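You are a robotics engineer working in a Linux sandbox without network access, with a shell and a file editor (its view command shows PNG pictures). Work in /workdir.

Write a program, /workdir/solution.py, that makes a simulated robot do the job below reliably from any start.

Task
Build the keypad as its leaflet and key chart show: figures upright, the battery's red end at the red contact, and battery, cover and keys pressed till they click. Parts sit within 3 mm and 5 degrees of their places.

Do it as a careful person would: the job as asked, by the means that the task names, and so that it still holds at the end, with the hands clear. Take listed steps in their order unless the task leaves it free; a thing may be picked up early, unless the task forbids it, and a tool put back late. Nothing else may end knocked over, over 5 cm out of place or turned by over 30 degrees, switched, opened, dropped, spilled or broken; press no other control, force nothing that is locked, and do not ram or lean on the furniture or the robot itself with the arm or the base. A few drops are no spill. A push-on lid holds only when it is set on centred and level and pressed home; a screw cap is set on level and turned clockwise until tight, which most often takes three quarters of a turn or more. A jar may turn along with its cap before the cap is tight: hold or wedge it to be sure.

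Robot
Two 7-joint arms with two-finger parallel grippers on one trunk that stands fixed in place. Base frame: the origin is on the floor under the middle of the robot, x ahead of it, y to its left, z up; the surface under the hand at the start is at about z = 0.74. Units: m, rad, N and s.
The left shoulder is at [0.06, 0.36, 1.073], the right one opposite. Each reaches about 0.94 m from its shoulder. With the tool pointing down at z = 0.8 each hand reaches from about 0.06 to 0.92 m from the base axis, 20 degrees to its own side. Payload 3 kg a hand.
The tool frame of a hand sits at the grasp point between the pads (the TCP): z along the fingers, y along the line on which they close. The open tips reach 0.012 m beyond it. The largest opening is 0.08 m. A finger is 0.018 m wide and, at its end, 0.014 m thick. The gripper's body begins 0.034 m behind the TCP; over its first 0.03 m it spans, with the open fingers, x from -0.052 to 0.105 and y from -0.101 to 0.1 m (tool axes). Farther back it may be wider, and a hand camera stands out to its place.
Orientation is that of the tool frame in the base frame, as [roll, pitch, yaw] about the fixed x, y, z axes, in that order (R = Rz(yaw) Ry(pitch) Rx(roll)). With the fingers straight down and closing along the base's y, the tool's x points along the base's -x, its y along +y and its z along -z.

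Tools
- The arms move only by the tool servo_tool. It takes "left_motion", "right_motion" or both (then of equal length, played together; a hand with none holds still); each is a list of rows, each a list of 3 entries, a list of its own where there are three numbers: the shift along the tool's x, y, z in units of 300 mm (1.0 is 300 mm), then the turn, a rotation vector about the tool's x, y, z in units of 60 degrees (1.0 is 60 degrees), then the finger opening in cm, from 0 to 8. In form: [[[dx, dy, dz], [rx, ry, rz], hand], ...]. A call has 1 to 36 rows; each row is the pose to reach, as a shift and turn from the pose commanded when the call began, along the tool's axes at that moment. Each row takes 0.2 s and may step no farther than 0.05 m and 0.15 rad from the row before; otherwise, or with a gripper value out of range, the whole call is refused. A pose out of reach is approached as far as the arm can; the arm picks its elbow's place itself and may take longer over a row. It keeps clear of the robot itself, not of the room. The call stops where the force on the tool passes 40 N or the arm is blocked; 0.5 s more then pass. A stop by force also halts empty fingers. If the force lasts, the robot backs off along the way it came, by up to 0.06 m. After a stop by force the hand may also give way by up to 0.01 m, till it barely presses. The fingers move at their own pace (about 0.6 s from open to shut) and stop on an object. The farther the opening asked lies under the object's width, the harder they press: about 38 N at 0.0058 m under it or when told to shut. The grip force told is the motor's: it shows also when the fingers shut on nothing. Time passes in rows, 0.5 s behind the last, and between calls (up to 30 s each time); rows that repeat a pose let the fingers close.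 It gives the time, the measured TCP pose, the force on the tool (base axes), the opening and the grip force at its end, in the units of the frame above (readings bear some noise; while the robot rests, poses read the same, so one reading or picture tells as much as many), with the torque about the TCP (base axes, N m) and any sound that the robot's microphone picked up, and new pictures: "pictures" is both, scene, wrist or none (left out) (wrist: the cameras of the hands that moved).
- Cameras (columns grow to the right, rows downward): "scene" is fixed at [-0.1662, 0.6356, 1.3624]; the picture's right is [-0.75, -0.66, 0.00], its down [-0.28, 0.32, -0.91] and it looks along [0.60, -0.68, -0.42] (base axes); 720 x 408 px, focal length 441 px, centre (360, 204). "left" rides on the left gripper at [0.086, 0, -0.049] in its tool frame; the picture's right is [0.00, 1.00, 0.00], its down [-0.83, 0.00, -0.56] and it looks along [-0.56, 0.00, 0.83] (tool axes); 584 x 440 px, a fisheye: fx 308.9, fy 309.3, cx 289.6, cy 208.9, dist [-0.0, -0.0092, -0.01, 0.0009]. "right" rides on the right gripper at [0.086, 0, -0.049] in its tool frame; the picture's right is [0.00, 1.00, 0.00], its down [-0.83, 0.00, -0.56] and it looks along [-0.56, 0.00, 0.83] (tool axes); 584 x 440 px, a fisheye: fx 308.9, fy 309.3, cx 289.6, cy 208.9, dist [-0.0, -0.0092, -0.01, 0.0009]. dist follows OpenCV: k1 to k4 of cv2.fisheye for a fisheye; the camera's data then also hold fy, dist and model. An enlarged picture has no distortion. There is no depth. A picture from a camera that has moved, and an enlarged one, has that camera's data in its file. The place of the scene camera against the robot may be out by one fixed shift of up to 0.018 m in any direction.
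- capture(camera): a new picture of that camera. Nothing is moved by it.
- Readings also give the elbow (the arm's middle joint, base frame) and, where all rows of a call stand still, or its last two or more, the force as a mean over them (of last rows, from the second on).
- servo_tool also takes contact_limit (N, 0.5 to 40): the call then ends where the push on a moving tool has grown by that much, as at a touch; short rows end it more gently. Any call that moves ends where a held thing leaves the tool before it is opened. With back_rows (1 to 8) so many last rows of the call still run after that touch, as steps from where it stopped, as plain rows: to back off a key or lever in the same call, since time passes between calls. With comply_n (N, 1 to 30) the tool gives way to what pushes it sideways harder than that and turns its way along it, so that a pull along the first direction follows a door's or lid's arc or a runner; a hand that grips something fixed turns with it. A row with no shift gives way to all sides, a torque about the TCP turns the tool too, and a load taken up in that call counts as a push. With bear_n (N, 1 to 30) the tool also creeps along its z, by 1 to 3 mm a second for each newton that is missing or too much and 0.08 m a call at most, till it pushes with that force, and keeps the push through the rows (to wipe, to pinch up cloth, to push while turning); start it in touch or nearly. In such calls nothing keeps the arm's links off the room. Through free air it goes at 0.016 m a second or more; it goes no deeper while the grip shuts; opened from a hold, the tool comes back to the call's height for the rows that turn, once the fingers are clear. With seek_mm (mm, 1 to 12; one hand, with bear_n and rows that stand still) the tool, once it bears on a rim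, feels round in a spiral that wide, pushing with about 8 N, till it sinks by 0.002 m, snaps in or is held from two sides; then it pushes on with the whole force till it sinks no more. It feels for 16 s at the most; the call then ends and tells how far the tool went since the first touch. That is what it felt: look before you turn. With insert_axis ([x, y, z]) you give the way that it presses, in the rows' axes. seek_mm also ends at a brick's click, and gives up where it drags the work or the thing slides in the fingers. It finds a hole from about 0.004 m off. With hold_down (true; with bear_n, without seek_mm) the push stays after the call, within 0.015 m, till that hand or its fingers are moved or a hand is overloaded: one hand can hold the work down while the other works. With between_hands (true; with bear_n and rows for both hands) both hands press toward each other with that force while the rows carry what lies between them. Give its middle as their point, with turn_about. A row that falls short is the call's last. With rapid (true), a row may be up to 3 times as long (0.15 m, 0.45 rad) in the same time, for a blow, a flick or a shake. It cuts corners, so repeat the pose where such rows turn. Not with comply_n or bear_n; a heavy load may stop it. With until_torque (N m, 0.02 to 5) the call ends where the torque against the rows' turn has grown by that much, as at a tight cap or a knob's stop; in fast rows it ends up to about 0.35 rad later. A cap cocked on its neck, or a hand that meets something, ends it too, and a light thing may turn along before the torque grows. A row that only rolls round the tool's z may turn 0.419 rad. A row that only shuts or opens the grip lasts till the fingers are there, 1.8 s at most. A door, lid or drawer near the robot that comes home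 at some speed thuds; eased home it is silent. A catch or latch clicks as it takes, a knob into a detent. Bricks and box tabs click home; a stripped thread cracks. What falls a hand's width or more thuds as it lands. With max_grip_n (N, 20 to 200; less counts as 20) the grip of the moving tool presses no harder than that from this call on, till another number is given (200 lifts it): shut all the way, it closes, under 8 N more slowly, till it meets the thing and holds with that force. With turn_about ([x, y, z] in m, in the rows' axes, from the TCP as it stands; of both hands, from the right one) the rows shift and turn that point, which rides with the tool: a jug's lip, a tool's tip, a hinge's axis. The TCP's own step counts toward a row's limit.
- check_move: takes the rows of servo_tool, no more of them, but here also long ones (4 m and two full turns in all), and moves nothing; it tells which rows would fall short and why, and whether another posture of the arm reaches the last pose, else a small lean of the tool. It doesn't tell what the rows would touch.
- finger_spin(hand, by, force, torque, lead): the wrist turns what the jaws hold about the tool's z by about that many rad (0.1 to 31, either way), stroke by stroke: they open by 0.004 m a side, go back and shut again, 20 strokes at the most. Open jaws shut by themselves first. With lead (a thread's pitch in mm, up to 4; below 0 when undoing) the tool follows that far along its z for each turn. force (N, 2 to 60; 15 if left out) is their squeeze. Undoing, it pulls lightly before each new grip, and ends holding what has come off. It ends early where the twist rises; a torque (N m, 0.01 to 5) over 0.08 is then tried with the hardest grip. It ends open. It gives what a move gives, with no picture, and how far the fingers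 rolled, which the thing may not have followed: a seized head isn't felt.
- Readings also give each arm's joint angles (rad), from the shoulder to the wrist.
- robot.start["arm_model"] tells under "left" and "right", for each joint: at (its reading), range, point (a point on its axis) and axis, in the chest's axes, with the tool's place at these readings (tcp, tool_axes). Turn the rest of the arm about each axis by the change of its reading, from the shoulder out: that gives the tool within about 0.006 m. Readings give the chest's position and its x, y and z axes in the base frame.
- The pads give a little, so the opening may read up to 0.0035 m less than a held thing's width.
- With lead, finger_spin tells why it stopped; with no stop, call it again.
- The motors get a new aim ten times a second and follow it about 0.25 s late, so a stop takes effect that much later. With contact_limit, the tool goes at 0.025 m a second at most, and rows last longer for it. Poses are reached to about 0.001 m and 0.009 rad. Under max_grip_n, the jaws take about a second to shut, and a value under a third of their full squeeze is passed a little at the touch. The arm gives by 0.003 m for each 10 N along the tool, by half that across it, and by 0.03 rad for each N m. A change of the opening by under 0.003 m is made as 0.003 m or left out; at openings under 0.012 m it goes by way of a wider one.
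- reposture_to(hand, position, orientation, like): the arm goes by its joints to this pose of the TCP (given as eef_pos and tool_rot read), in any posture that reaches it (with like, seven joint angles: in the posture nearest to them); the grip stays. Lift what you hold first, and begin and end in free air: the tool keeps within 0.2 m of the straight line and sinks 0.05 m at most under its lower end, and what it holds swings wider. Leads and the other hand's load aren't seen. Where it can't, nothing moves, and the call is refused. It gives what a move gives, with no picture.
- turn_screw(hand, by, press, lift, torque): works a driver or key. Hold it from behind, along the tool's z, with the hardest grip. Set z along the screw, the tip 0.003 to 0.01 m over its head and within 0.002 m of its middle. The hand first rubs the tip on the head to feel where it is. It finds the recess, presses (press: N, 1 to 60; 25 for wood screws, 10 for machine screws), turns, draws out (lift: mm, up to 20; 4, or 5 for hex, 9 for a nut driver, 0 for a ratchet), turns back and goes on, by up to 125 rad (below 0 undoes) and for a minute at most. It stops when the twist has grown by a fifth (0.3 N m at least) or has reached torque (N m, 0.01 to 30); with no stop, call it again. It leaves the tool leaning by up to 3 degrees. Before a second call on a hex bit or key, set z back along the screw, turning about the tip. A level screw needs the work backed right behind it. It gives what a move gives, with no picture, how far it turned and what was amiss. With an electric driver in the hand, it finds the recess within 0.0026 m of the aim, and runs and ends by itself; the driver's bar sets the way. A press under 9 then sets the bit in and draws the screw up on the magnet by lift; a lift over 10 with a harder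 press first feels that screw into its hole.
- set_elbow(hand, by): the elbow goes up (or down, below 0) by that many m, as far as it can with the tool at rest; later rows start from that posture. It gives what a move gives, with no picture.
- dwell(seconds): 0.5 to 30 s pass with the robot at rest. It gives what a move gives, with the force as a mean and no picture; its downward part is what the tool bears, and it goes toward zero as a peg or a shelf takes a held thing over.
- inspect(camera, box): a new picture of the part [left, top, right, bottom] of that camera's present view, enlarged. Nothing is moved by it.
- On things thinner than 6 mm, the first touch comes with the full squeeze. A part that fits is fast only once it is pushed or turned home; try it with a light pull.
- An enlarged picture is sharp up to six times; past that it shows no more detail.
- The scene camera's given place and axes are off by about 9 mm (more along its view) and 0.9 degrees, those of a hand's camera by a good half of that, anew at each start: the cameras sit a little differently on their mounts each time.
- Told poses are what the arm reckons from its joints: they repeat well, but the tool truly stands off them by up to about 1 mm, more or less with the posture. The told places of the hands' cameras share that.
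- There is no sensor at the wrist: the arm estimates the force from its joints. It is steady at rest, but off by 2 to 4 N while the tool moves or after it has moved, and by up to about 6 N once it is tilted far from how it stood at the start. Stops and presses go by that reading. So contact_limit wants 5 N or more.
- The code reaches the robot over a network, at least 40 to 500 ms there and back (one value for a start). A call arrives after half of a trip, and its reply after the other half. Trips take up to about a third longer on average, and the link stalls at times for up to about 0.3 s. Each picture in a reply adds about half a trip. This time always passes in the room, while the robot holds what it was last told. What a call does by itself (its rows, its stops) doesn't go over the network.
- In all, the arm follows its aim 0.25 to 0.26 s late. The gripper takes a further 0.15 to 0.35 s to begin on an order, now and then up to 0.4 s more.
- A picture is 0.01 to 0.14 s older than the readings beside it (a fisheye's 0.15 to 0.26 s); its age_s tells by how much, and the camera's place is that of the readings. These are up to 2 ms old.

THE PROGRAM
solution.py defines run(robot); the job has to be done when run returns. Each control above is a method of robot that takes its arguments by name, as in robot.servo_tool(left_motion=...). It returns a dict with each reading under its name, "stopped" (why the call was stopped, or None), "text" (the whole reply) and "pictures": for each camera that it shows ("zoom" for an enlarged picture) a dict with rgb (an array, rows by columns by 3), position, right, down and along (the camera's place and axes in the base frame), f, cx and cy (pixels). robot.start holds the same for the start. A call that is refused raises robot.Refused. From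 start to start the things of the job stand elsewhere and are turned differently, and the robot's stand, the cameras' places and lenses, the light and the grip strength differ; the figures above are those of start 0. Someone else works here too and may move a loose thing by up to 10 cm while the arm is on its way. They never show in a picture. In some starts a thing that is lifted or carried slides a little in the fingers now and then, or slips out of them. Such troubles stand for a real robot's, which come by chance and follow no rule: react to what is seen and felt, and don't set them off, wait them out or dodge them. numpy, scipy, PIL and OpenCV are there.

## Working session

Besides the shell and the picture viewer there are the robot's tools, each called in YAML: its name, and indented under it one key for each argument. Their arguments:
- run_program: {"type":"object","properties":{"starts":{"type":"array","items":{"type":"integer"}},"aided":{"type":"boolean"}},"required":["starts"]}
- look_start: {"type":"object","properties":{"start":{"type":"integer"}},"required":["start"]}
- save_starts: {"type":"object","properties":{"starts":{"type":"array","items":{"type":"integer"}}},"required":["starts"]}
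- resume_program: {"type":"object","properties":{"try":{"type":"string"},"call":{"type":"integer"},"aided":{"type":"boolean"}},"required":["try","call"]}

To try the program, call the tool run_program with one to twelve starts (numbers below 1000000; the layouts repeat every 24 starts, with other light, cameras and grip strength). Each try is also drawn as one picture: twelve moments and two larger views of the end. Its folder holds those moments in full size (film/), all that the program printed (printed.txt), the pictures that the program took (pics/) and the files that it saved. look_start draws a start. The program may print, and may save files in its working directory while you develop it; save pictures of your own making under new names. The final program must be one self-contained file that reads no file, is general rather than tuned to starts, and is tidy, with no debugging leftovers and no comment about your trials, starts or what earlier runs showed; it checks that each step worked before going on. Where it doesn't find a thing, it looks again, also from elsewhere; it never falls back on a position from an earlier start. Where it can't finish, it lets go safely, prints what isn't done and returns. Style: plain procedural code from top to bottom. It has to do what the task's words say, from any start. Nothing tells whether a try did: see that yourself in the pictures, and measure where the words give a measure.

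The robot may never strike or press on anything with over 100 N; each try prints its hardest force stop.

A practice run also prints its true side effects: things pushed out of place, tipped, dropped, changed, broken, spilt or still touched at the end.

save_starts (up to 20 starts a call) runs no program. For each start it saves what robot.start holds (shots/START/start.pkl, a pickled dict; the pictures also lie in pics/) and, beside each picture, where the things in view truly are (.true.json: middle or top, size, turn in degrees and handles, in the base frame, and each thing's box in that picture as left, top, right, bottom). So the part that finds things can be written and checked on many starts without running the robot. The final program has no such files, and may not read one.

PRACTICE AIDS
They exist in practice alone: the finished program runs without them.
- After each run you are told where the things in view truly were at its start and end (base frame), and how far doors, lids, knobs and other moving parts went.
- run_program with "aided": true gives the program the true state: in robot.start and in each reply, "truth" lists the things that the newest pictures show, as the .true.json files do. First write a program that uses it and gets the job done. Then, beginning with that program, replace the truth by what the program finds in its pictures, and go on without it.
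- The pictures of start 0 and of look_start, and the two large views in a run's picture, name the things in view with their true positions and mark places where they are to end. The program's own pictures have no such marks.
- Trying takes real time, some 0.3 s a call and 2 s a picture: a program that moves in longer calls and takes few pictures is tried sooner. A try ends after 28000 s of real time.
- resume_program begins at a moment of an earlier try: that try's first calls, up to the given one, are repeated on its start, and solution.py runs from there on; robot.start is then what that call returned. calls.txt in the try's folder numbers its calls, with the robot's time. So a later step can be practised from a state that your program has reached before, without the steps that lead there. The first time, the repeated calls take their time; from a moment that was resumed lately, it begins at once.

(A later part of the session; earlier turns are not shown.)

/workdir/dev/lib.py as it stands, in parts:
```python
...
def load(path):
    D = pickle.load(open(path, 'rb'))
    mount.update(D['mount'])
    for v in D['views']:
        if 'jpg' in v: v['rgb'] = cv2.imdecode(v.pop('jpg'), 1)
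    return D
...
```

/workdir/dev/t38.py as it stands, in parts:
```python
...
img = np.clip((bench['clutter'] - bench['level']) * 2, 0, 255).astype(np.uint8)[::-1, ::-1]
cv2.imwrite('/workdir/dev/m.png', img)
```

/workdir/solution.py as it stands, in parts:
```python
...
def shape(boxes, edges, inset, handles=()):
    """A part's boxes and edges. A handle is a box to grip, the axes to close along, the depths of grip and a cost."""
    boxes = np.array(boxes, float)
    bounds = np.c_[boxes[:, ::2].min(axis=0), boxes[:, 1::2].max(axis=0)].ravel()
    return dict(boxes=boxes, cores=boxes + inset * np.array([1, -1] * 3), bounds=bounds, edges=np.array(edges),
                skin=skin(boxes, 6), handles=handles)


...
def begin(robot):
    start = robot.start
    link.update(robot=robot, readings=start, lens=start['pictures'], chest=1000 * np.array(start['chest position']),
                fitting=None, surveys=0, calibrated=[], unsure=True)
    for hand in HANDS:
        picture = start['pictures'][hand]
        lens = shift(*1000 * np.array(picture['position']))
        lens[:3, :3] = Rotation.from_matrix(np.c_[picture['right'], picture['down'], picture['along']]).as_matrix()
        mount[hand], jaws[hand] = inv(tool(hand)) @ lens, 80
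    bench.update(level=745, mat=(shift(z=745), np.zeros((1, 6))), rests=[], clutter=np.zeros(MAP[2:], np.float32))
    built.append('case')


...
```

run_program:
  starts: [212,213,214,215,216,217,218,219,220,221,222,223]
  aided: false

```text
start 212: the program ran to its end; ended at 1128 s after 631 calls; force stops 0; side effects: none; picture: runs/048_start212/film.png
truly, at the start (base frame, m): circuit board middle [0.816, 0.025, 0.77], turned -90.0 degrees; battery cell middle [0.865, -0.086, 0.756], turned -115.0 degrees; keypad cover middle [0.793, -0.361, 0.76], turned 0.0 degrees; seven key cap middle [0.752, -0.062, 0.756], turned 110.0 degrees; eight key cap middle [0.635, -0.039, 0.756], turned 68.0 degrees; nine key cap middle [0.693, -0.037, 0.756], turned -175.0 degrees; four key cap middle [0.682, -0.249, 0.756], turned -94.0 degrees; five key cap middle [0.86, 0.098, 0.756], turned 165.0 degrees; six key cap middle [0.845, -0.239, 0.756], turned -22.0 degrees; one key cap middle [0.59, 0.199, 0.749], turned -163.0 degrees; two key cap middle [0.644, -0.227, 0.756], turned 2.0 degrees; three key cap middle [0.623, -0.38, 0.756], turned 74.0 degrees; zero key cap middle [0.66, -0.33, 0.756], turned -87.0 degrees; clear key cap middle [0.596, 0.069, 0.756], turned 63.0 degrees; total key cap middle [0.811, 0.16, 0.756], turned -141.0 degrees; peg middle [0.62, 0.22, 0.746], turned -6.0 degrees
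truly, at the end (base frame, m): circuit board middle [0.742, -0.145, 0.771], turned -90.0 degrees; battery cell middle [0.753, -0.145, 0.77], turned -90.0 degrees; keypad cover middle [0.74, -0.145, 0.79], turned -90.0 degrees; seven key cap middle [0.764, -0.118, 0.798], turned -90.0 degrees; eight key cap middle [0.764, -0.145, 0.798], turned -90.0 degrees; nine key cap middle [0.764, -0.172, 0.798], turned -89.0 degrees; four key cap middle [0.733, -0.118, 0.798], turned -90.0 degrees; five key cap middle [0.733, -0.145, 0.798], turned -90.0 degrees; six key cap middle [0.733, -0.172, 0.798], turned -90.0 degrees; one key cap middle [0.702, -0.118, 0.798], turned -90.0 degrees; two key cap middle [0.702, -0.145, 0.798], turned -90.0 degrees; three key cap middle [0.702, -0.172, 0.798], turned -91.0 degrees; zero key cap middle [0.671, -0.118, 0.798], turned -90.0 degrees; clear key cap middle [0.671, -0.145, 0.798], turned -89.0 degrees; total key cap middle [0.671, -0.172, 0.798], turned -90.0 degrees; peg middle [0.62, -0.52, 0.746], turned 5.0 degrees
Looking again: 8 does not lie as it did.
The keypad is built.

start 213: the program ran to its end; ended at 1152 s after 539 calls; force stops 0; side effects: none; picture: runs/048_start213/film.png
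truly, at the start (base frame, m): circuit board middle [0.816, 0.175, 0.77], turned -90.0 degrees; battery cell middle [0.816, 0.29, 0.756], turned -41.0 degrees; keypad cover middle [0.815, -0.165, 0.76], turned -90.0 degrees; seven key cap middle [0.877, 0.252, 0.756], turned -153.0 degrees; eight key cap middle [0.62, -0.109, 0.756], turned -39.0 degrees; nine key cap middle [0.615, -0.297, 0.756], turned 85.0 degrees; four key cap middle [0.765, -0.25, 0.756], turned -70.0 degrees; five key cap middle [0.616, 0.042, 0.756], turned -120.0 degrees; six key cap middle [0.655, -0.223, 0.756], turned 175.0 degrees; one key cap middle [0.632, 0.319, 0.756], turned 177.0 degrees; two key cap middle [0.73, -0.077, 0.756], turned -40.0 degrees; three key cap middle [0.615, -0.181, 0.756], turned 41.0 degrees; zero key cap middle [0.576, 0.051, 0.756], turned 139.0 degrees; clear key cap middle [0.611, 0.117, 0.756], turned 130.0 degrees; total key cap middle [0.889, 0.104, 0.756], turned -162.0 degrees; peg middle [0.62, 0.37, 0.746], turned -6.0 degrees
truly, at the end (base frame, m): circuit board middle [0.741, 0.004, 0.771], turned -90.0 degrees; battery cell middle [0.753, 0.004, 0.77], turned -90.0 degrees; keypad cover middle [0.74, 0.005, 0.79], turned -90.0 degrees; seven key cap middle [0.764, 0.032, 0.798], turned -90.0 degrees; eight key cap middle [0.764, 0.005, 0.798], turned -90.0 degrees; nine key cap middle [0.764, -0.022, 0.798], turned -90.0 degrees; four key cap middle [0.733, 0.032, 0.798], turned -89.0 degrees; five key cap middle [0.733, 0.005, 0.798], turned -90.0 degrees; six key cap middle [0.733, -0.022, 0.798], turned -90.0 degrees; one key cap middle [0.702, 0.032, 0.798], turned -90.0 degrees; two key cap middle [0.702, 0.005, 0.798], turned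 -90.0 degrees; three key cap middle [0.702, -0.022, 0.798], turned -88.0 degrees; zero key cap middle [0.671, 0.032, 0.798], turned -90.0 degrees; clear key cap middle [0.671, 0.005, 0.798], turned -87.0 degrees; total key cap middle [0.671, -0.022, 0.798], turned -90.0 degrees; peg middle [0.62, 0.435, 0.746], turned 8.0 degrees
Looking again: C does not lie as it did.
The keypad is built.

start 214: the program ran to its end; ended at 949 s after 546 calls; force stops 0; side effects: none; picture: runs/048_start214/film.png
truly, at the start (base frame, m): circuit board middle [0.816, 0.225, 0.77], turned -90.0 degrees; battery cell middle [0.638, 0.177, 0.756], turned 152.0 degrees; keypad cover middle [0.815, -0.115, 0.76], turned -90.0 degrees; seven key cap middle [0.879, 0.321, 0.756], turned -5.0 degrees; eight key cap middle [0.639, -0.061, 0.756], turned 23.0 degrees; nine key cap middle [0.572, -0.2, 0.756], turned 160.0 degrees; four key cap middle [0.57, -0.138, 0.756], turned -45.0 degrees; five key cap middle [0.609, 0.294, 0.756], turned -103.0 degrees; six key cap middle [0.813, -0.212, 0.756], turned -176.0 degrees; one key cap middle [0.593, -0.018, 0.756], turned -43.0 degrees; two key cap middle [0.586, 0.05, 0.756], turned 24.0 degrees; three key cap middle [0.762, -0.206, 0.756], turned -31.0 degrees; zero key cap middle [0.598, -0.24, 0.756], turned 110.0 degrees; clear key cap middle [0.632, 0.247, 0.756], turned 135.0 degrees; total key cap middle [0.567, 0.312, 0.756], turned 111.0 degrees; peg middle [0.62, 0.42, 0.746], turned -6.0 degrees
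truly, at the end (base frame, m): circuit board middle [0.742, 0.054, 0.771], turned -90.0 degrees; battery cell middle [0.753, 0.054, 0.77], turned -90.0 degrees; keypad cover middle [0.741, 0.055, 0.79], turned -90.0 degrees; seven key cap middle [0.765, 0.082, 0.798], turned -90.0 degrees; eight key cap middle [0.765, 0.055, 0.798], turned -90.0 degrees; nine key cap middle [0.764, 0.027, 0.799], turned -90.0 degrees; four key cap middle [0.734, 0.082, 0.798], turned -90.0 degrees; five key cap middle [0.734, 0.055, 0.798], turned -90.0 degrees; six key cap middle [0.733, 0.028, 0.798], turned -90.0 degrees; one key cap middle [0.703, 0.082, 0.798], turned -91.0 degrees; two key cap middle [0.703, 0.055, 0.798], turned -90.0 degrees; three key cap middle [0.702, 0.028, 0.798], turned -90.0 degrees; zero key cap middle [0.672, 0.082, 0.798], turned -90.0 degrees; clear key cap middle [0.672, 0.055, 0.798], turned -90.0 degrees; total key cap middle [0.671, 0.028, 0.798], turned -90.0 degrees; peg middle [0.62, 0.42, 0.746], turned -6.0 degrees
Looking again: 3 slipped out of the right hand.
The keypad is built.

start 215: the program ran to its end; ended at 1004 s after 589 calls; force stops 0; side effects: none; picture: runs/048_start215/film.png
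truly, at the start (base frame, m): circuit board middle [0.816, 0.325, 0.77], turned -90.0 degrees; battery cell middle [0.593, 0.398, 0.756], turned 136.0 degrees; keypad cover middle [0.815, -0.015, 0.76], turned -90.0 degrees; seven key cap middle [0.586, 0.47, 0.756], turned 149.0 degrees; eight key cap middle [0.577, -0.022, 0.756], turned 17.0 degrees; nine key cap middle [0.686, 0.239, 0.756], turned -44.0 degrees; four key cap middle [0.623, 0.103, 0.756], turned 5.0 degrees; five key cap middle [0.57, 0.223, 0.756], turned 38.0 degrees; six key cap middle [0.734, 0.079, 0.756], turned -1.0 degrees; one key cap middle [0.583, 0.174, 0.756], turned -40.0 degrees; two key cap middle [0.644, 0.352, 0.756], turned -162.0 degrees; three key cap middle [0.635, 0.066, 0.756], turned 39.0 degrees; zero key cap middle [0.804, -0.119, 0.756], turned -87.0 degrees; clear key cap middle [0.599, 0.265, 0.756], turned 33.0 degrees; total key cap middle [0.606, 0.341, 0.756], turned -172.0 degrees; peg middle [0.62, -0.22, 0.746], turned 5.0 degrees
truly, at the end (base frame, m): circuit board middle [0.741, 0.155, 0.771], turned -90.0 degrees; battery cell middle [0.752, 0.155, 0.77], turned -90.0 degrees; keypad cover middle [0.74, 0.155, 0.79], turned -90.0 degrees; seven key cap middle [0.764, 0.182, 0.798], turned -90.0 degrees; eight key cap middle [0.764, 0.155, 0.798], turned -90.0 degrees; nine key cap middle [0.764, 0.128, 0.798], turned -90.0 degrees; four key cap middle [0.733, 0.182, 0.798], turned -90.0 degrees; five key cap middle [0.733, 0.155, 0.798], turned -88.0 degrees; six key cap middle [0.733, 0.128, 0.798], turned -90.0 degrees; one key cap middle [0.702, 0.182, 0.798], turned -90.0 degrees; two key cap middle [0.702, 0.155, 0.798], turned -90.0 degrees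; three key cap middle [0.702, 0.128, 0.799], turned -90.0 degrees; zero key cap middle [0.671, 0.182, 0.798], turned -90.0 degrees; clear key cap middle [0.671, 0.155, 0.798], turned -90.0 degrees; total key cap middle [0.671, 0.128, 0.798], turned -88.0 degrees; peg middle [0.62, 0.52, 0.746], turned -6.0 degrees
Looking again: the fingers did not shut on battery.
The keypad is built.

start 216: the program ran to its end; ended at 1174 s after 588 calls; force stops 0; side effects: none; picture: runs/048_start216/film.png
truly, at the start (base frame, m): circuit board middle [0.816, 0.225, 0.77], turned -90.0 degrees; battery cell middle [0.665, 0.139, 0.756], turned 154.0 degrees; keypad cover middle [0.815, -0.115, 0.76], turned -90.0 degrees; seven key cap middle [0.849, 0.35, 0.756], turned 116.0 degrees; eight key cap middle [0.62, -0.178, 0.756], turned 171.0 degrees; nine key cap middle [0.6, -0.06, 0.756], turned 82.0 degrees; four key cap middle [0.597, 0.061, 0.756], turned 129.0 degrees; five key cap middle [0.688, 0.22, 0.756], turned 128.0 degrees; six key cap middle [0.743, -0.193, 0.756], turned 86.0 degrees; one key cap middle [0.861, 0.062, 0.756], turned -58.0 degrees; two key cap middle [0.757, 0.137, 0.756], turned -140.0 degrees; three key cap middle [0.699, -0.079, 0.756], turned 115.0 degrees; zero key cap middle [0.588, -0.231, 0.756], turned 11.0 degrees; clear key cap middle [0.837, 0.31, 0.756], turned 145.0 degrees; total key cap middle [0.596, 0.205, 0.756], turned -62.0 degrees; peg middle [0.62, -0.32, 0.746], turned 5.0 degrees
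truly, at the end (base frame, m): circuit board middle [0.742, 0.055, 0.771], turned -90.0 degrees; battery cell middle [0.753, 0.055, 0.77], turned -90.0 degrees; keypad cover middle [0.74, 0.055, 0.79], turned -90.0 degrees; seven key cap middle [0.765, 0.082, 0.799], turned -90.0 degrees; eight key cap middle [0.764, 0.055, 0.798], turned -90.0 degrees; nine key cap middle [0.764, 0.028, 0.798], turned -90.0 degrees; four key cap middle [0.733, 0.082, 0.798], turned -90.0 degrees; five key cap middle [0.733, 0.055, 0.798], turned -90.0 degrees; six key cap middle [0.733, 0.028, 0.798], turned -90.0 degrees; one key cap middle [0.702, 0.082, 0.798], turned -88.0 degrees; two key cap middle [0.702, 0.055, 0.798], turned -90.0 degrees; three key cap middle [0.702, 0.028, 0.798], turned -90.0 degrees; zero key cap middle [0.671, 0.082, 0.798], turned -89.0 degrees; clear key cap middle [0.671, 0.055, 0.798], turned -91.0 degrees; total key cap middle [0.671, 0.028, 0.798], turned -90.0 degrees; peg middle [0.62, 0.42, 0.746], turned -6.0 degrees
Looking again: the fingers did not shut on 5.
The keypad is built.

start 217: the program ran to its end; ended at 991 s after 518 calls; force stops 0; side effects: none; picture: runs/048_start217/film.png
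truly, at the start (base frame, m): circuit board middle [0.866, 0.325, 0.77], turned -90.0 degrees; battery cell middle [0.767, 0.449, 0.756], turned -76.0 degrees; keypad cover middle [0.868, -0.058, 0.76], turned -179.0 degrees; seven key cap middle [0.723, 0.271, 0.756], turned -19.0 degrees; eight key cap middle [0.622, 0.151, 0.756], turned 57.0 degrees; nine key cap middle [0.665, 0.221, 0.756], turned 6.0 degrees; four key cap middle [0.631, -0.107, 0.756], turned -102.0 degrees; five key cap middle [0.673, 0.263, 0.756], turned 75.0 degrees; six key cap middle [0.787, 0.066, 0.756], turned -58.0 degrees; one key cap middle [0.663, 0.156, 0.756], turned -104.0 degrees; two key cap middle [0.623, 0.284, 0.756], turned -117.0 degrees; three key cap middle [0.921, 0.207, 0.756], turned -83.0 degrees; zero key cap middle [0.681, 0.069, 0.756], turned 177.0 degrees; clear key cap middle [0.616, 0.373, 0.756], turned 75.0 degrees; total key cap middle [0.635, 0.497, 0.75], turned -47.0 degrees; peg middle [0.67, -0.22, 0.746], turned 5.0 degrees
truly, at the end (base frame, m): circuit board middle [0.792, 0.154, 0.771], turned -90.0 degrees; battery cell middle [0.803, 0.154, 0.77], turned -90.0 degrees; keypad cover middle [0.79, 0.155, 0.79], turned -90.0 degrees; seven key cap middle [0.815, 0.182, 0.799], turned -93.0 degrees; eight key cap middle [0.814, 0.155, 0.798], turned -90.0 degrees; nine key cap middle [0.814, 0.128, 0.798], turned -91.0 degrees; four key cap middle [0.783, 0.182, 0.798], turned -90.0 degrees; five key cap middle [0.783, 0.155, 0.798], turned -89.0 degrees; six key cap middle [0.783, 0.128, 0.798], turned -88.0 degrees; one key cap middle [0.752, 0.182, 0.798], turned -90.0 degrees; two key cap middle [0.752, 0.155, 0.798], turned -91.0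 degrees; three key cap middle [0.752, 0.128, 0.798], turned -89.0 degrees; zero key cap middle [0.721, 0.182, 0.798], turned -90.0 degrees; clear key cap middle [0.721, 0.155, 0.798], turned -89.0 degrees; total key cap middle [0.721, 0.128, 0.798], turned -91.0 degrees; peg middle [0.67, 0.52, 0.746], turned -6.0 degrees
The keypad is built.

start 218: the program ran to its end; ended at 965 s after 582 calls; force stops 0; side effects: none; picture: runs/048_start218/film.png
truly, at the start (base frame, m): circuit board middle [0.816, 0.025, 0.77], turned -90.0 degrees; battery cell middle [0.59, 0.005, 0.756], turned 139.0 degrees; keypad cover middle [0.829, -0.33, 0.76], turned -134.0 degrees; seven key cap middle [0.597, -0.159, 0.756], turned -169.0 degrees; eight key cap middle [0.895, -0.131, 0.756], turned 54.0 degrees; nine key cap middle [0.635, -0.263, 0.756], turned 174.0 degrees; four key cap middle [0.59, -0.2, 0.756], turned -91.0 degrees; five key cap middle [0.648, -0.061, 0.756], turned -57.0 degrees; six key cap middle [0.579, -0.433, 0.756], turned 16.0 degrees; one key cap middle [0.783, -0.048, 0.756], turned 1.0 degrees; two key cap middle [0.636, 0.152, 0.756], turned -85.0 degrees; three key cap middle [0.597, -0.28, 0.756], turned 166.0 degrees; zero key cap middle [0.595, -0.06, 0.756], turned -172.0 degrees; clear key cap middle [0.854, -0.051, 0.756], turned -8.0 degrees; total key cap middle [0.807, 0.165, 0.756], turned -16.0 degrees; peg middle [0.62, 0.22, 0.746], turned -6.0 degrees
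truly, at the end (base frame, m): circuit board middle [0.742, -0.145, 0.771], turned -90.0 degrees; battery cell middle [0.753, -0.145, 0.77], turned -90.0 degrees; keypad cover middle [0.74, -0.145, 0.79], turned -90.0 degrees; seven key cap middle [0.764, -0.118, 0.798], turned -91.0 degrees; eight key cap middle [0.764, -0.145, 0.798], turned -90.0 degrees; nine key cap middle [0.764, -0.172, 0.798], turned -90.0 degrees; four key cap middle [0.733, -0.118, 0.798], turned -87.0 degrees; five key cap middle [0.733, -0.145, 0.798], turned -90.0 degrees; six key cap middle [0.733, -0.172, 0.798], turned -91.0 degrees; one key cap middle [0.702, -0.118, 0.798], turned -90.0 degrees; two key cap middle [0.702, -0.145, 0.798], turned -90.0 degrees; three key cap middle [0.702, -0.172, 0.798], turned -90.0 degrees; zero key cap middle [0.671, -0.118, 0.798], turned -90.0 degrees; clear key cap middle [0.671, -0.145, 0.798], turned -90.0 degrees; total key cap middle [0.671, -0.172, 0.798], turned -89.0 degrees; peg middle [0.62, -0.52, 0.746], turned 5.0 degrees
The keypad is built.

start 219: the program ran to its end; ended at 959 s after 582 calls; force stops 0; side effects: none; picture: runs/048_start219/film.png
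truly, at the start (base frame, m): circuit board middle [0.816, 0.225, 0.77], turned -90.0 degrees; battery cell middle [0.826, 0.355, 0.756], turned 35.0 degrees; keypad cover middle [0.815, -0.115, 0.76], turned -90.0 degrees; seven key cap middle [0.583, 0.165, 0.756], turned -8.0 degrees; eight key cap middle [0.826, -0.035, 0.756], turned 123.0 degrees; nine key cap middle [0.753, -0.221, 0.756], turned 68.0 degrees; four key cap middle [0.583, -0.214, 0.756], turned 21.0 degrees; five key cap middle [0.73, 0.331, 0.756], turned 178.0 degrees; six key cap middle [0.671, -0.067, 0.756], turned -135.0 degrees; one key cap middle [0.682, 0.289, 0.756], turned 79.0 degrees; two key cap middle [0.588, 0.122, 0.756], turned 49.0 degrees; three key cap middle [0.584, 0.059, 0.756], turned 104.0 degrees; zero key cap middle [0.616, -0.097, 0.756], turned -163.0 degrees; clear key cap middle [0.82, 0.302, 0.756], turned -105.0 degrees; total key cap middle [0.866, 0.101, 0.756], turned -165.0 degrees; peg middle [0.62, 0.42, 0.746], turned -6.0 degrees
truly, at the end (base frame, m): circuit board middle [0.742, 0.054, 0.771], turned -90.0 degrees; battery cell middle [0.753, 0.054, 0.77], turned -90.0 degrees; keypad cover middle [0.74, 0.055, 0.79], turned -90.0 degrees; seven key cap middle [0.764, 0.082, 0.798], turned -90.0 degrees; eight key cap middle [0.764, 0.055, 0.798], turned -93.0 degrees; nine key cap middle [0.764, 0.028, 0.798], turned -90.0 degrees; four key cap middle [0.733, 0.082, 0.798], turned -90.0 degrees; five key cap middle [0.733, 0.055, 0.798], turned -90.0 degrees; six key cap middle [0.733, 0.028, 0.798], turned -90.0 degrees; one key cap middle [0.702, 0.082, 0.798], turned -91.0 degrees; two key cap middle [0.702, 0.055, 0.798], turned -90.0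 degrees; three key cap middle [0.702, 0.028, 0.798], turned -91.0 degrees; zero key cap middle [0.671, 0.082, 0.798], turned -90.0 degrees; clear key cap middle [0.671, 0.055, 0.798], turned -90.0 degrees; total key cap middle [0.671, 0.028, 0.798], turned -90.0 degrees; peg middle [0.62, 0.42, 0.746], turned -6.0 degrees
Looking again: 7 does not lie as it did.
The keypad is built.

start 220: the program ran to its end; ended at 1152 s after 570 calls; force stops 0; side effects: none; picture: runs/048_start220/film.png
truly, at the start (base frame, m): circuit board middle [0.816, 0.175, 0.77], turned -90.0 degrees; battery cell middle [0.583, 0.343, 0.752], turned 60.0 degrees; keypad cover middle [0.815, -0.165, 0.76], turned -90.0 degrees; seven key cap middle [0.568, 0.167, 0.756], turned -56.0 degrees; eight key cap middle [0.653, -0.126, 0.756], turned -2.0 degrees; nine key cap middle [0.572, -0.177, 0.756], turned 91.0 degrees; four key cap middle [0.583, -0.12, 0.756], turned -64.0 degrees; five key cap middle [0.871, 0.085, 0.756], turned 59.0 degrees; six key cap middle [0.747, -0.268, 0.756], turned 133.0 degrees; one key cap middle [0.765, 0.105, 0.756], turned -6.0 degrees; two key cap middle [0.576, -0.083, 0.756], turned -170.0 degrees; three key cap middle [0.873, -0.066, 0.756], turned -109.0 degrees; zero key cap middle [0.658, -0.091, 0.756], turned 80.0 degrees; clear key cap middle [0.729, 0.284, 0.756], turned 147.0 degrees; total key cap middle [0.606, -0.006, 0.756], turned -68.0 degrees; peg middle [0.62, 0.37, 0.746], turned -6.0 degrees
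truly, at the end (base frame, m): circuit board middle [0.742, 0.004, 0.771], turned -90.0 degrees; battery cell middle [0.753, 0.004, 0.771], turned -90.0 degrees; keypad cover middle [0.74, 0.005, 0.79], turned -90.0 degrees; seven key cap middle [0.764, 0.032, 0.798], turned -90.0 degrees; eight key cap middle [0.764, 0.005, 0.798], turned -90.0 degrees; nine key cap middle [0.764, -0.022, 0.798], turned -89.0 degrees; four key cap middle [0.733, 0.032, 0.798], turned -89.0 degrees; five key cap middle [0.733, 0.005, 0.798], turned -90.0 degrees; six key cap middle [0.733, -0.022, 0.798], turned -90.0 degrees; one key cap middle [0.702, 0.032, 0.798], turned -92.0 degrees; two key cap middle [0.702, 0.005, 0.798], turned -90.0 degrees; three key cap middle [0.703, -0.022, 0.799], turned -90.0 degrees; zero key cap middle [0.671, 0.032, 0.798], turned -90.0 degrees; clear key cap middle [0.671, 0.005, 0.798], turned -90.0 degrees; total key cap middle [0.671, -0.022, 0.798], turned -90.0 degrees; peg middle [0.62, 0.435, 0.746], turned 8.0 degrees
Looking again: 0 slipped out of the right hand.
The keypad is built.

start 221: the program ran to its end; ended at 1180 s after 589 calls; force stops 0; side effects: none; picture: runs/048_start221/film.png
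truly, at the start (base frame, m): circuit board middle [0.816, 0.125, 0.77], turned -90.0 degrees; battery cell middle [0.67, 0.13, 0.756], turned 101.0 degrees; keypad cover middle [0.834, -0.214, 0.76], turned -105.0 degrees; seven key cap middle [0.625, -0.092, 0.756], turned 20.0 degrees; eight key cap middle [0.596, -0.046, 0.756], turned 55.0 degrees; nine key cap middle [0.717, 0.037, 0.756], turned 116.0 degrees; four key cap middle [0.708, -0.185, 0.756], turned 135.0 degrees; five key cap middle [0.825, 0.237, 0.756], turned -103.0 degrees; six key cap middle [0.823, -0.335, 0.756], turned -98.0 degrees; one key cap middle [0.657, -0.131, 0.756], turned -169.0 degrees; two key cap middle [0.593, 0.099, 0.756], turned 46.0 degrees; three key cap middle [0.587, -0.33, 0.756], turned -29.0 degrees; zero key cap middle [0.866, -0.084, 0.756], turned 141.0 degrees; clear key cap middle [0.653, 0.253, 0.756], turned -23.0 degrees; total key cap middle [0.629, 0.069, 0.756], turned 95.0 degrees; peg middle [0.62, 0.32, 0.746], turned -6.0 degrees
truly, at the end (base frame, m): circuit board middle [0.742, -0.045, 0.771], turned -90.0 degrees; battery cell middle [0.753, -0.045, 0.771], turned -91.0 degrees; keypad cover middle [0.74, -0.045, 0.79], turned -90.0 degrees; seven key cap middle [0.764, -0.018, 0.798], turned -90.0 degrees; eight key cap middle [0.764, -0.045, 0.798], turned -90.0 degrees; nine key cap middle [0.764, -0.072, 0.798], turned -90.0 degrees; four key cap middle [0.733, -0.018, 0.798], turned -90.0 degrees; five key cap middle [0.733, -0.045, 0.798], turned -90.0 degrees; six key cap middle [0.733, -0.072, 0.798], turned -91.0 degrees; one key cap middle [0.702, -0.018, 0.798], turned -91.0 degrees; two key cap middle [0.702, -0.045, 0.798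], turned -90.0 degrees; three key cap middle [0.702, -0.072, 0.798], turned -91.0 degrees; zero key cap middle [0.671, -0.018, 0.798], turned -90.0 degrees; clear key cap middle [0.671, -0.045, 0.798], turned -90.0 degrees; total key cap middle [0.671, -0.072, 0.798], turned -90.0 degrees; peg middle [0.62, -0.42, 0.746], turned 5.0 degrees
Looking again: the fingers did not shut on C.
The keypad is built.

start 222: the program ran to its end; ended at 963 s after 508 calls; force stops 0; side effects: none; picture: runs/048_start222/film.png
truly, at the start (base frame, m): circuit board middle [0.866, 0.325, 0.77], turned -90.0 degrees; battery cell middle [0.903, 0.427, 0.756], turned 145.0 degrees; keypad cover middle [0.863, -0.033, 0.76], turned -22.0 degrees; seven key cap middle [0.618, 0.372, 0.756], turned 133.0 degrees; eight key cap middle [0.617, 0.157, 0.756], turned -169.0 degrees; nine key cap middle [0.704, 0.058, 0.756], turned 101.0 degrees; four key cap middle [0.721, -0.06, 0.756], turned 164.0 degrees; five key cap middle [0.665, 0.271, 0.756], turned 90.0 degrees; six key cap middle [0.617, -0.119, 0.756], turned -15.0 degrees; one key cap middle [0.632, 0.331, 0.756], turned 4.0 degrees; two key cap middle [0.757, 0.412, 0.756], turned 100.0 degrees; three key cap middle [0.642, 0.022, 0.756], turned 148.0 degrees; zero key cap middle [0.618, 0.066, 0.756], turned -12.0 degrees; clear key cap middle [0.806, 0.4, 0.756], turned -149.0 degrees; total key cap middle [0.714, 0.34, 0.756], turned -45.0 degrees; peg middle [0.67, -0.22, 0.746], turned 5.0 degrees
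truly, at the end (base frame, m): circuit board middle [0.792, 0.154, 0.771], turned -90.0 degrees; battery cell middle [0.803, 0.154, 0.77], turned -90.0 degrees; keypad cover middle [0.791, 0.154, 0.79], turned -90.0 degrees; seven key cap middle [0.815, 0.181, 0.799], turned -90.0 degrees; eight key cap middle [0.815, 0.154, 0.798], turned -90.0 degrees; nine key cap middle [0.815, 0.127, 0.798], turned -90.0 degrees; four key cap middle [0.784, 0.181, 0.798], turned -90.0 degrees; five key cap middle [0.784, 0.154, 0.798], turned -89.0 degrees; six key cap middle [0.784, 0.127, 0.798], turned -89.0 degrees; one key cap middle [0.753, 0.181, 0.798], turned -88.0 degrees; two key cap middle [0.753, 0.154, 0.798], turned -90.0 degrees; three key cap middle [0.753, 0.127, 0.798], turned -90.0 degrees; zero key cap middle [0.722, 0.181, 0.798], turned -90.0 degrees; clear key cap middle [0.722, 0.154, 0.798], turned -90.0 degrees; total key cap middle [0.722, 0.127, 0.798], turned -90.0 degrees; blue scrap tray middle [0.68, -0.46, 0.751], turned -90.0 degrees
The keypad is built.

start 223: the program ran to its end; ended at 1219 s after 658 calls; force stops 0; side effects: none; picture: runs/048_start223/film.png
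truly, at the start (base frame, m): circuit board middle [0.816, 0.225, 0.77], turned -90.0 degrees; battery cell middle [0.899, 0.299, 0.756], turned -157.0 degrees; keypad cover middle [0.846, -0.146, 0.76], turned -14.0 degrees; seven key cap middle [0.569, 0.22, 0.756], turned 92.0 degrees; eight key cap middle [0.632, -0.258, 0.756], turned 82.0 degrees; nine key cap middle [0.745, -0.151, 0.756], turned -77.0 degrees; four key cap middle [0.602, 0.031, 0.756], turned -52.0 degrees; five key cap middle [0.628, 0.251, 0.756], turned -132.0 degrees; six key cap middle [0.612, -0.161, 0.756], turned -50.0 degrees; one key cap middle [0.919, 0.149, 0.756], turned -140.0 degrees; two key cap middle [0.66, 0.31, 0.756], turned -21.0 degrees; three key cap middle [0.683, -0.034, 0.756], turned 37.0 degrees; zero key cap middle [0.599, -0.214, 0.756], turned 53.0 degrees; clear key cap middle [0.57, 0.106, 0.756], turned -81.0 degrees; total key cap middle [0.675, 0.133, 0.756], turned 104.0 degrees; peg middle [0.62, -0.32, 0.746], turned 5.0 degrees
truly, at the end (base frame, m): circuit board middle [0.742, 0.054, 0.771], turned -90.0 degrees; battery cell middle [0.753, 0.054, 0.77], turned -90.0 degrees; keypad cover middle [0.741, 0.055, 0.79], turned -90.0 degrees; seven key cap middle [0.765, 0.082, 0.798], turned -89.0 degrees; eight key cap middle [0.765, 0.055, 0.798], turned -90.0 degrees; nine key cap middle [0.765, 0.028, 0.798], turned -90.0 degrees; four key cap middle [0.734, 0.082, 0.798], turned -90.0 degrees; five key cap middle [0.734, 0.055, 0.798], turned -90.0 degrees; six key cap middle [0.734, 0.028, 0.798], turned -90.0 degrees; one key cap middle [0.703, 0.082, 0.798], turned -89.0 degrees; two key cap middle [0.703, 0.055, 0.798], turned -90.0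 degrees; three key cap middle [0.703, 0.028, 0.799], turned -90.0 degrees; zero key cap middle [0.672, 0.082, 0.798], turned -90.0 degrees; clear key cap middle [0.672, 0.055, 0.798], turned -90.0 degrees; total key cap middle [0.672, 0.028, 0.798], turned -91.0 degrees; peg middle [0.62, 0.42, 0.746], turned -6.0 degrees
Looking again: the fingers met something on their way to cover.
Looking again: 6 slipped out of the left hand.
Looking again: the cover is not where it was.
The keypad is built.
```

```bash
cd /workdir; cat > dev/t51.py <<'EOF'
import json, glob, cv2, numpy as np, sys
cy = dict(zip(range(200, 224), [105,155,55,55,5,155,-45,155,155,55,55,105,-145,5,55,155,55,155,-145,55,5,-45,155,55]))
tiles = []
for s in range(200, 224):
    d = glob.glob(f'runs/04[78]_start{s}')[0]; dx = 50 * (s in (217, 222))
    y, t = np.meshgrid(np.linspace(cy[s] - 70, cy[s] - 260, 210), np.linspace(200, 0, 220))
    P = np.dstack([935 + dx + 0.42 * t, y, 740 + 0.9 * t]) / 1000
    best = None
    for f in sorted(glob.glob(d + '/pics/*_zoom.json'))[:8]:
        j = json.load(open(f)); R = np.array([j['right'], j['down'], j['along']]); C = (P - j['position']) @ R.T
        im = cv2.imread(f[:-4] + 'png'); uv = j['f'] * C[..., :2] / C[..., 2:] + (j['cx'], j['cy'])
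        inside = ((uv > 0) & (uv < im.shape[1::-1])).all(axis=2) & (C[..., 2] > 0)
        out = cv2.remap(im, np.float32(uv), None, cv2.INTER_CUBIC)
        sc = inside.mean() * cv2.Laplacian(cv2.GaussianBlur(out, (0, 0), 1.2), cv2.CV_32F)[inside].__abs__().mean() if inside.any() else 0
        if best is None or sc > best[0]: best = sc, out
    cv2.putText(best[1], str(s), (2, 14), 0, 0.5, (0, 0, 255), 2); tiles.append(best[1])
cv2.imwrite('dev/m.png', np.vstack([np.hstack(tiles[k:k + 6]) for k in range(0, 24, 6)]))
EOF
python3 dev/t51.py; md5sum solution.py runs/048_start223/solution.py; cat runs/04[78]*/printed.txt | sed -E 's/Looking again: //' | sort | uniq -c
```

```text
e377f5764892c5047432d76152860a2a  solution.py
e377f5764892c5047432d76152860a2a  runs/048_start223/solution.py
      1 0 slipped out of the right hand.
      2 3 slipped out of the right hand.
      1 6 does not lie as it did.
      2 6 slipped out of the left hand.
      1 6 slipped out of the right hand.
      1 7 does not lie as it did.
      1 8 does not lie as it did.
      1 C does not lie as it did.
     24 The keypad is built.
      1 battery slipped out of the left hand.
      1 cover does not lie as it did.
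      1 cover slipped out of the right hand.
      1 the cover is not where it was.
      1 the fingers did not shut on 3.
      1 the fingers did not shut on 5.
      1 the fingers did not shut on C.
      1 the fingers did not shut on battery.
      2 the fingers met something on their way to cover.
```

View /workdir/dev/m.png

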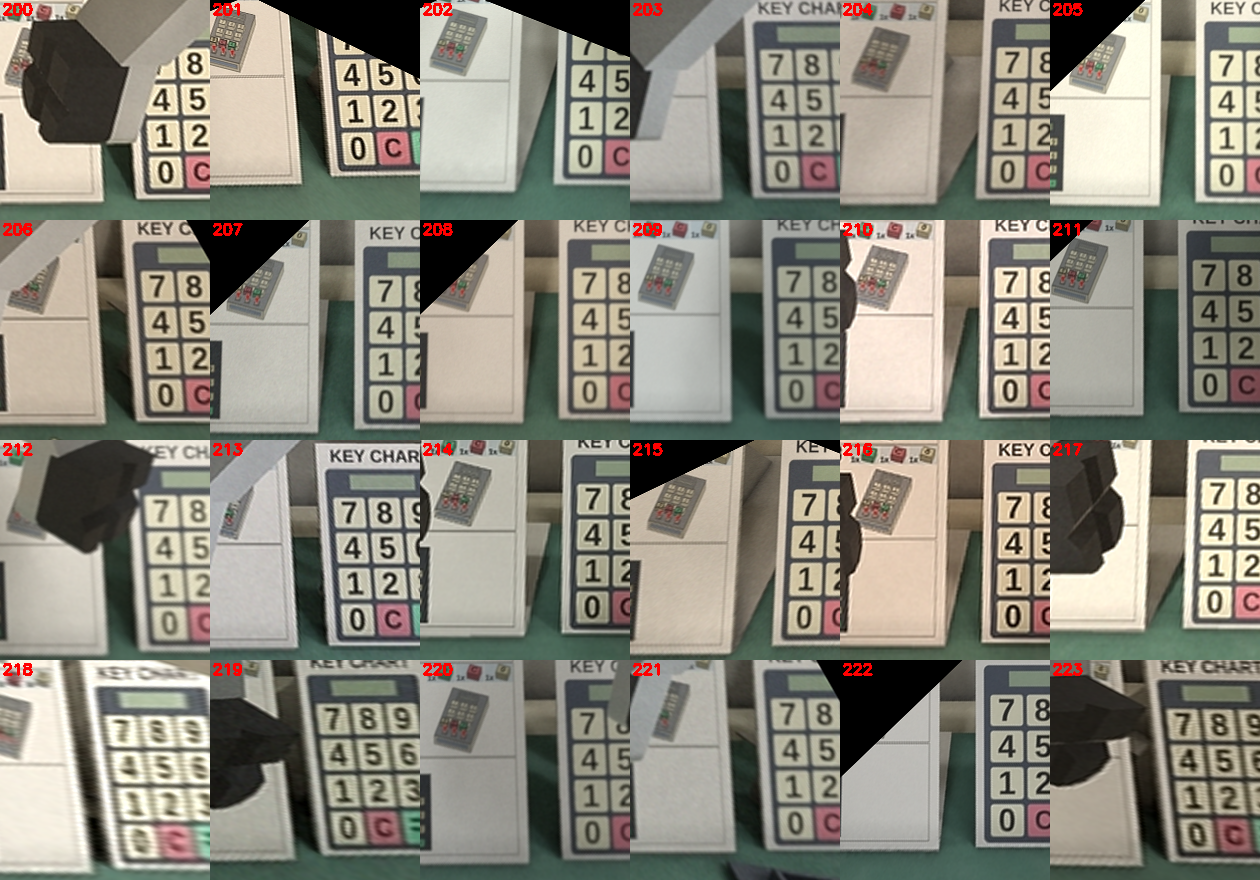

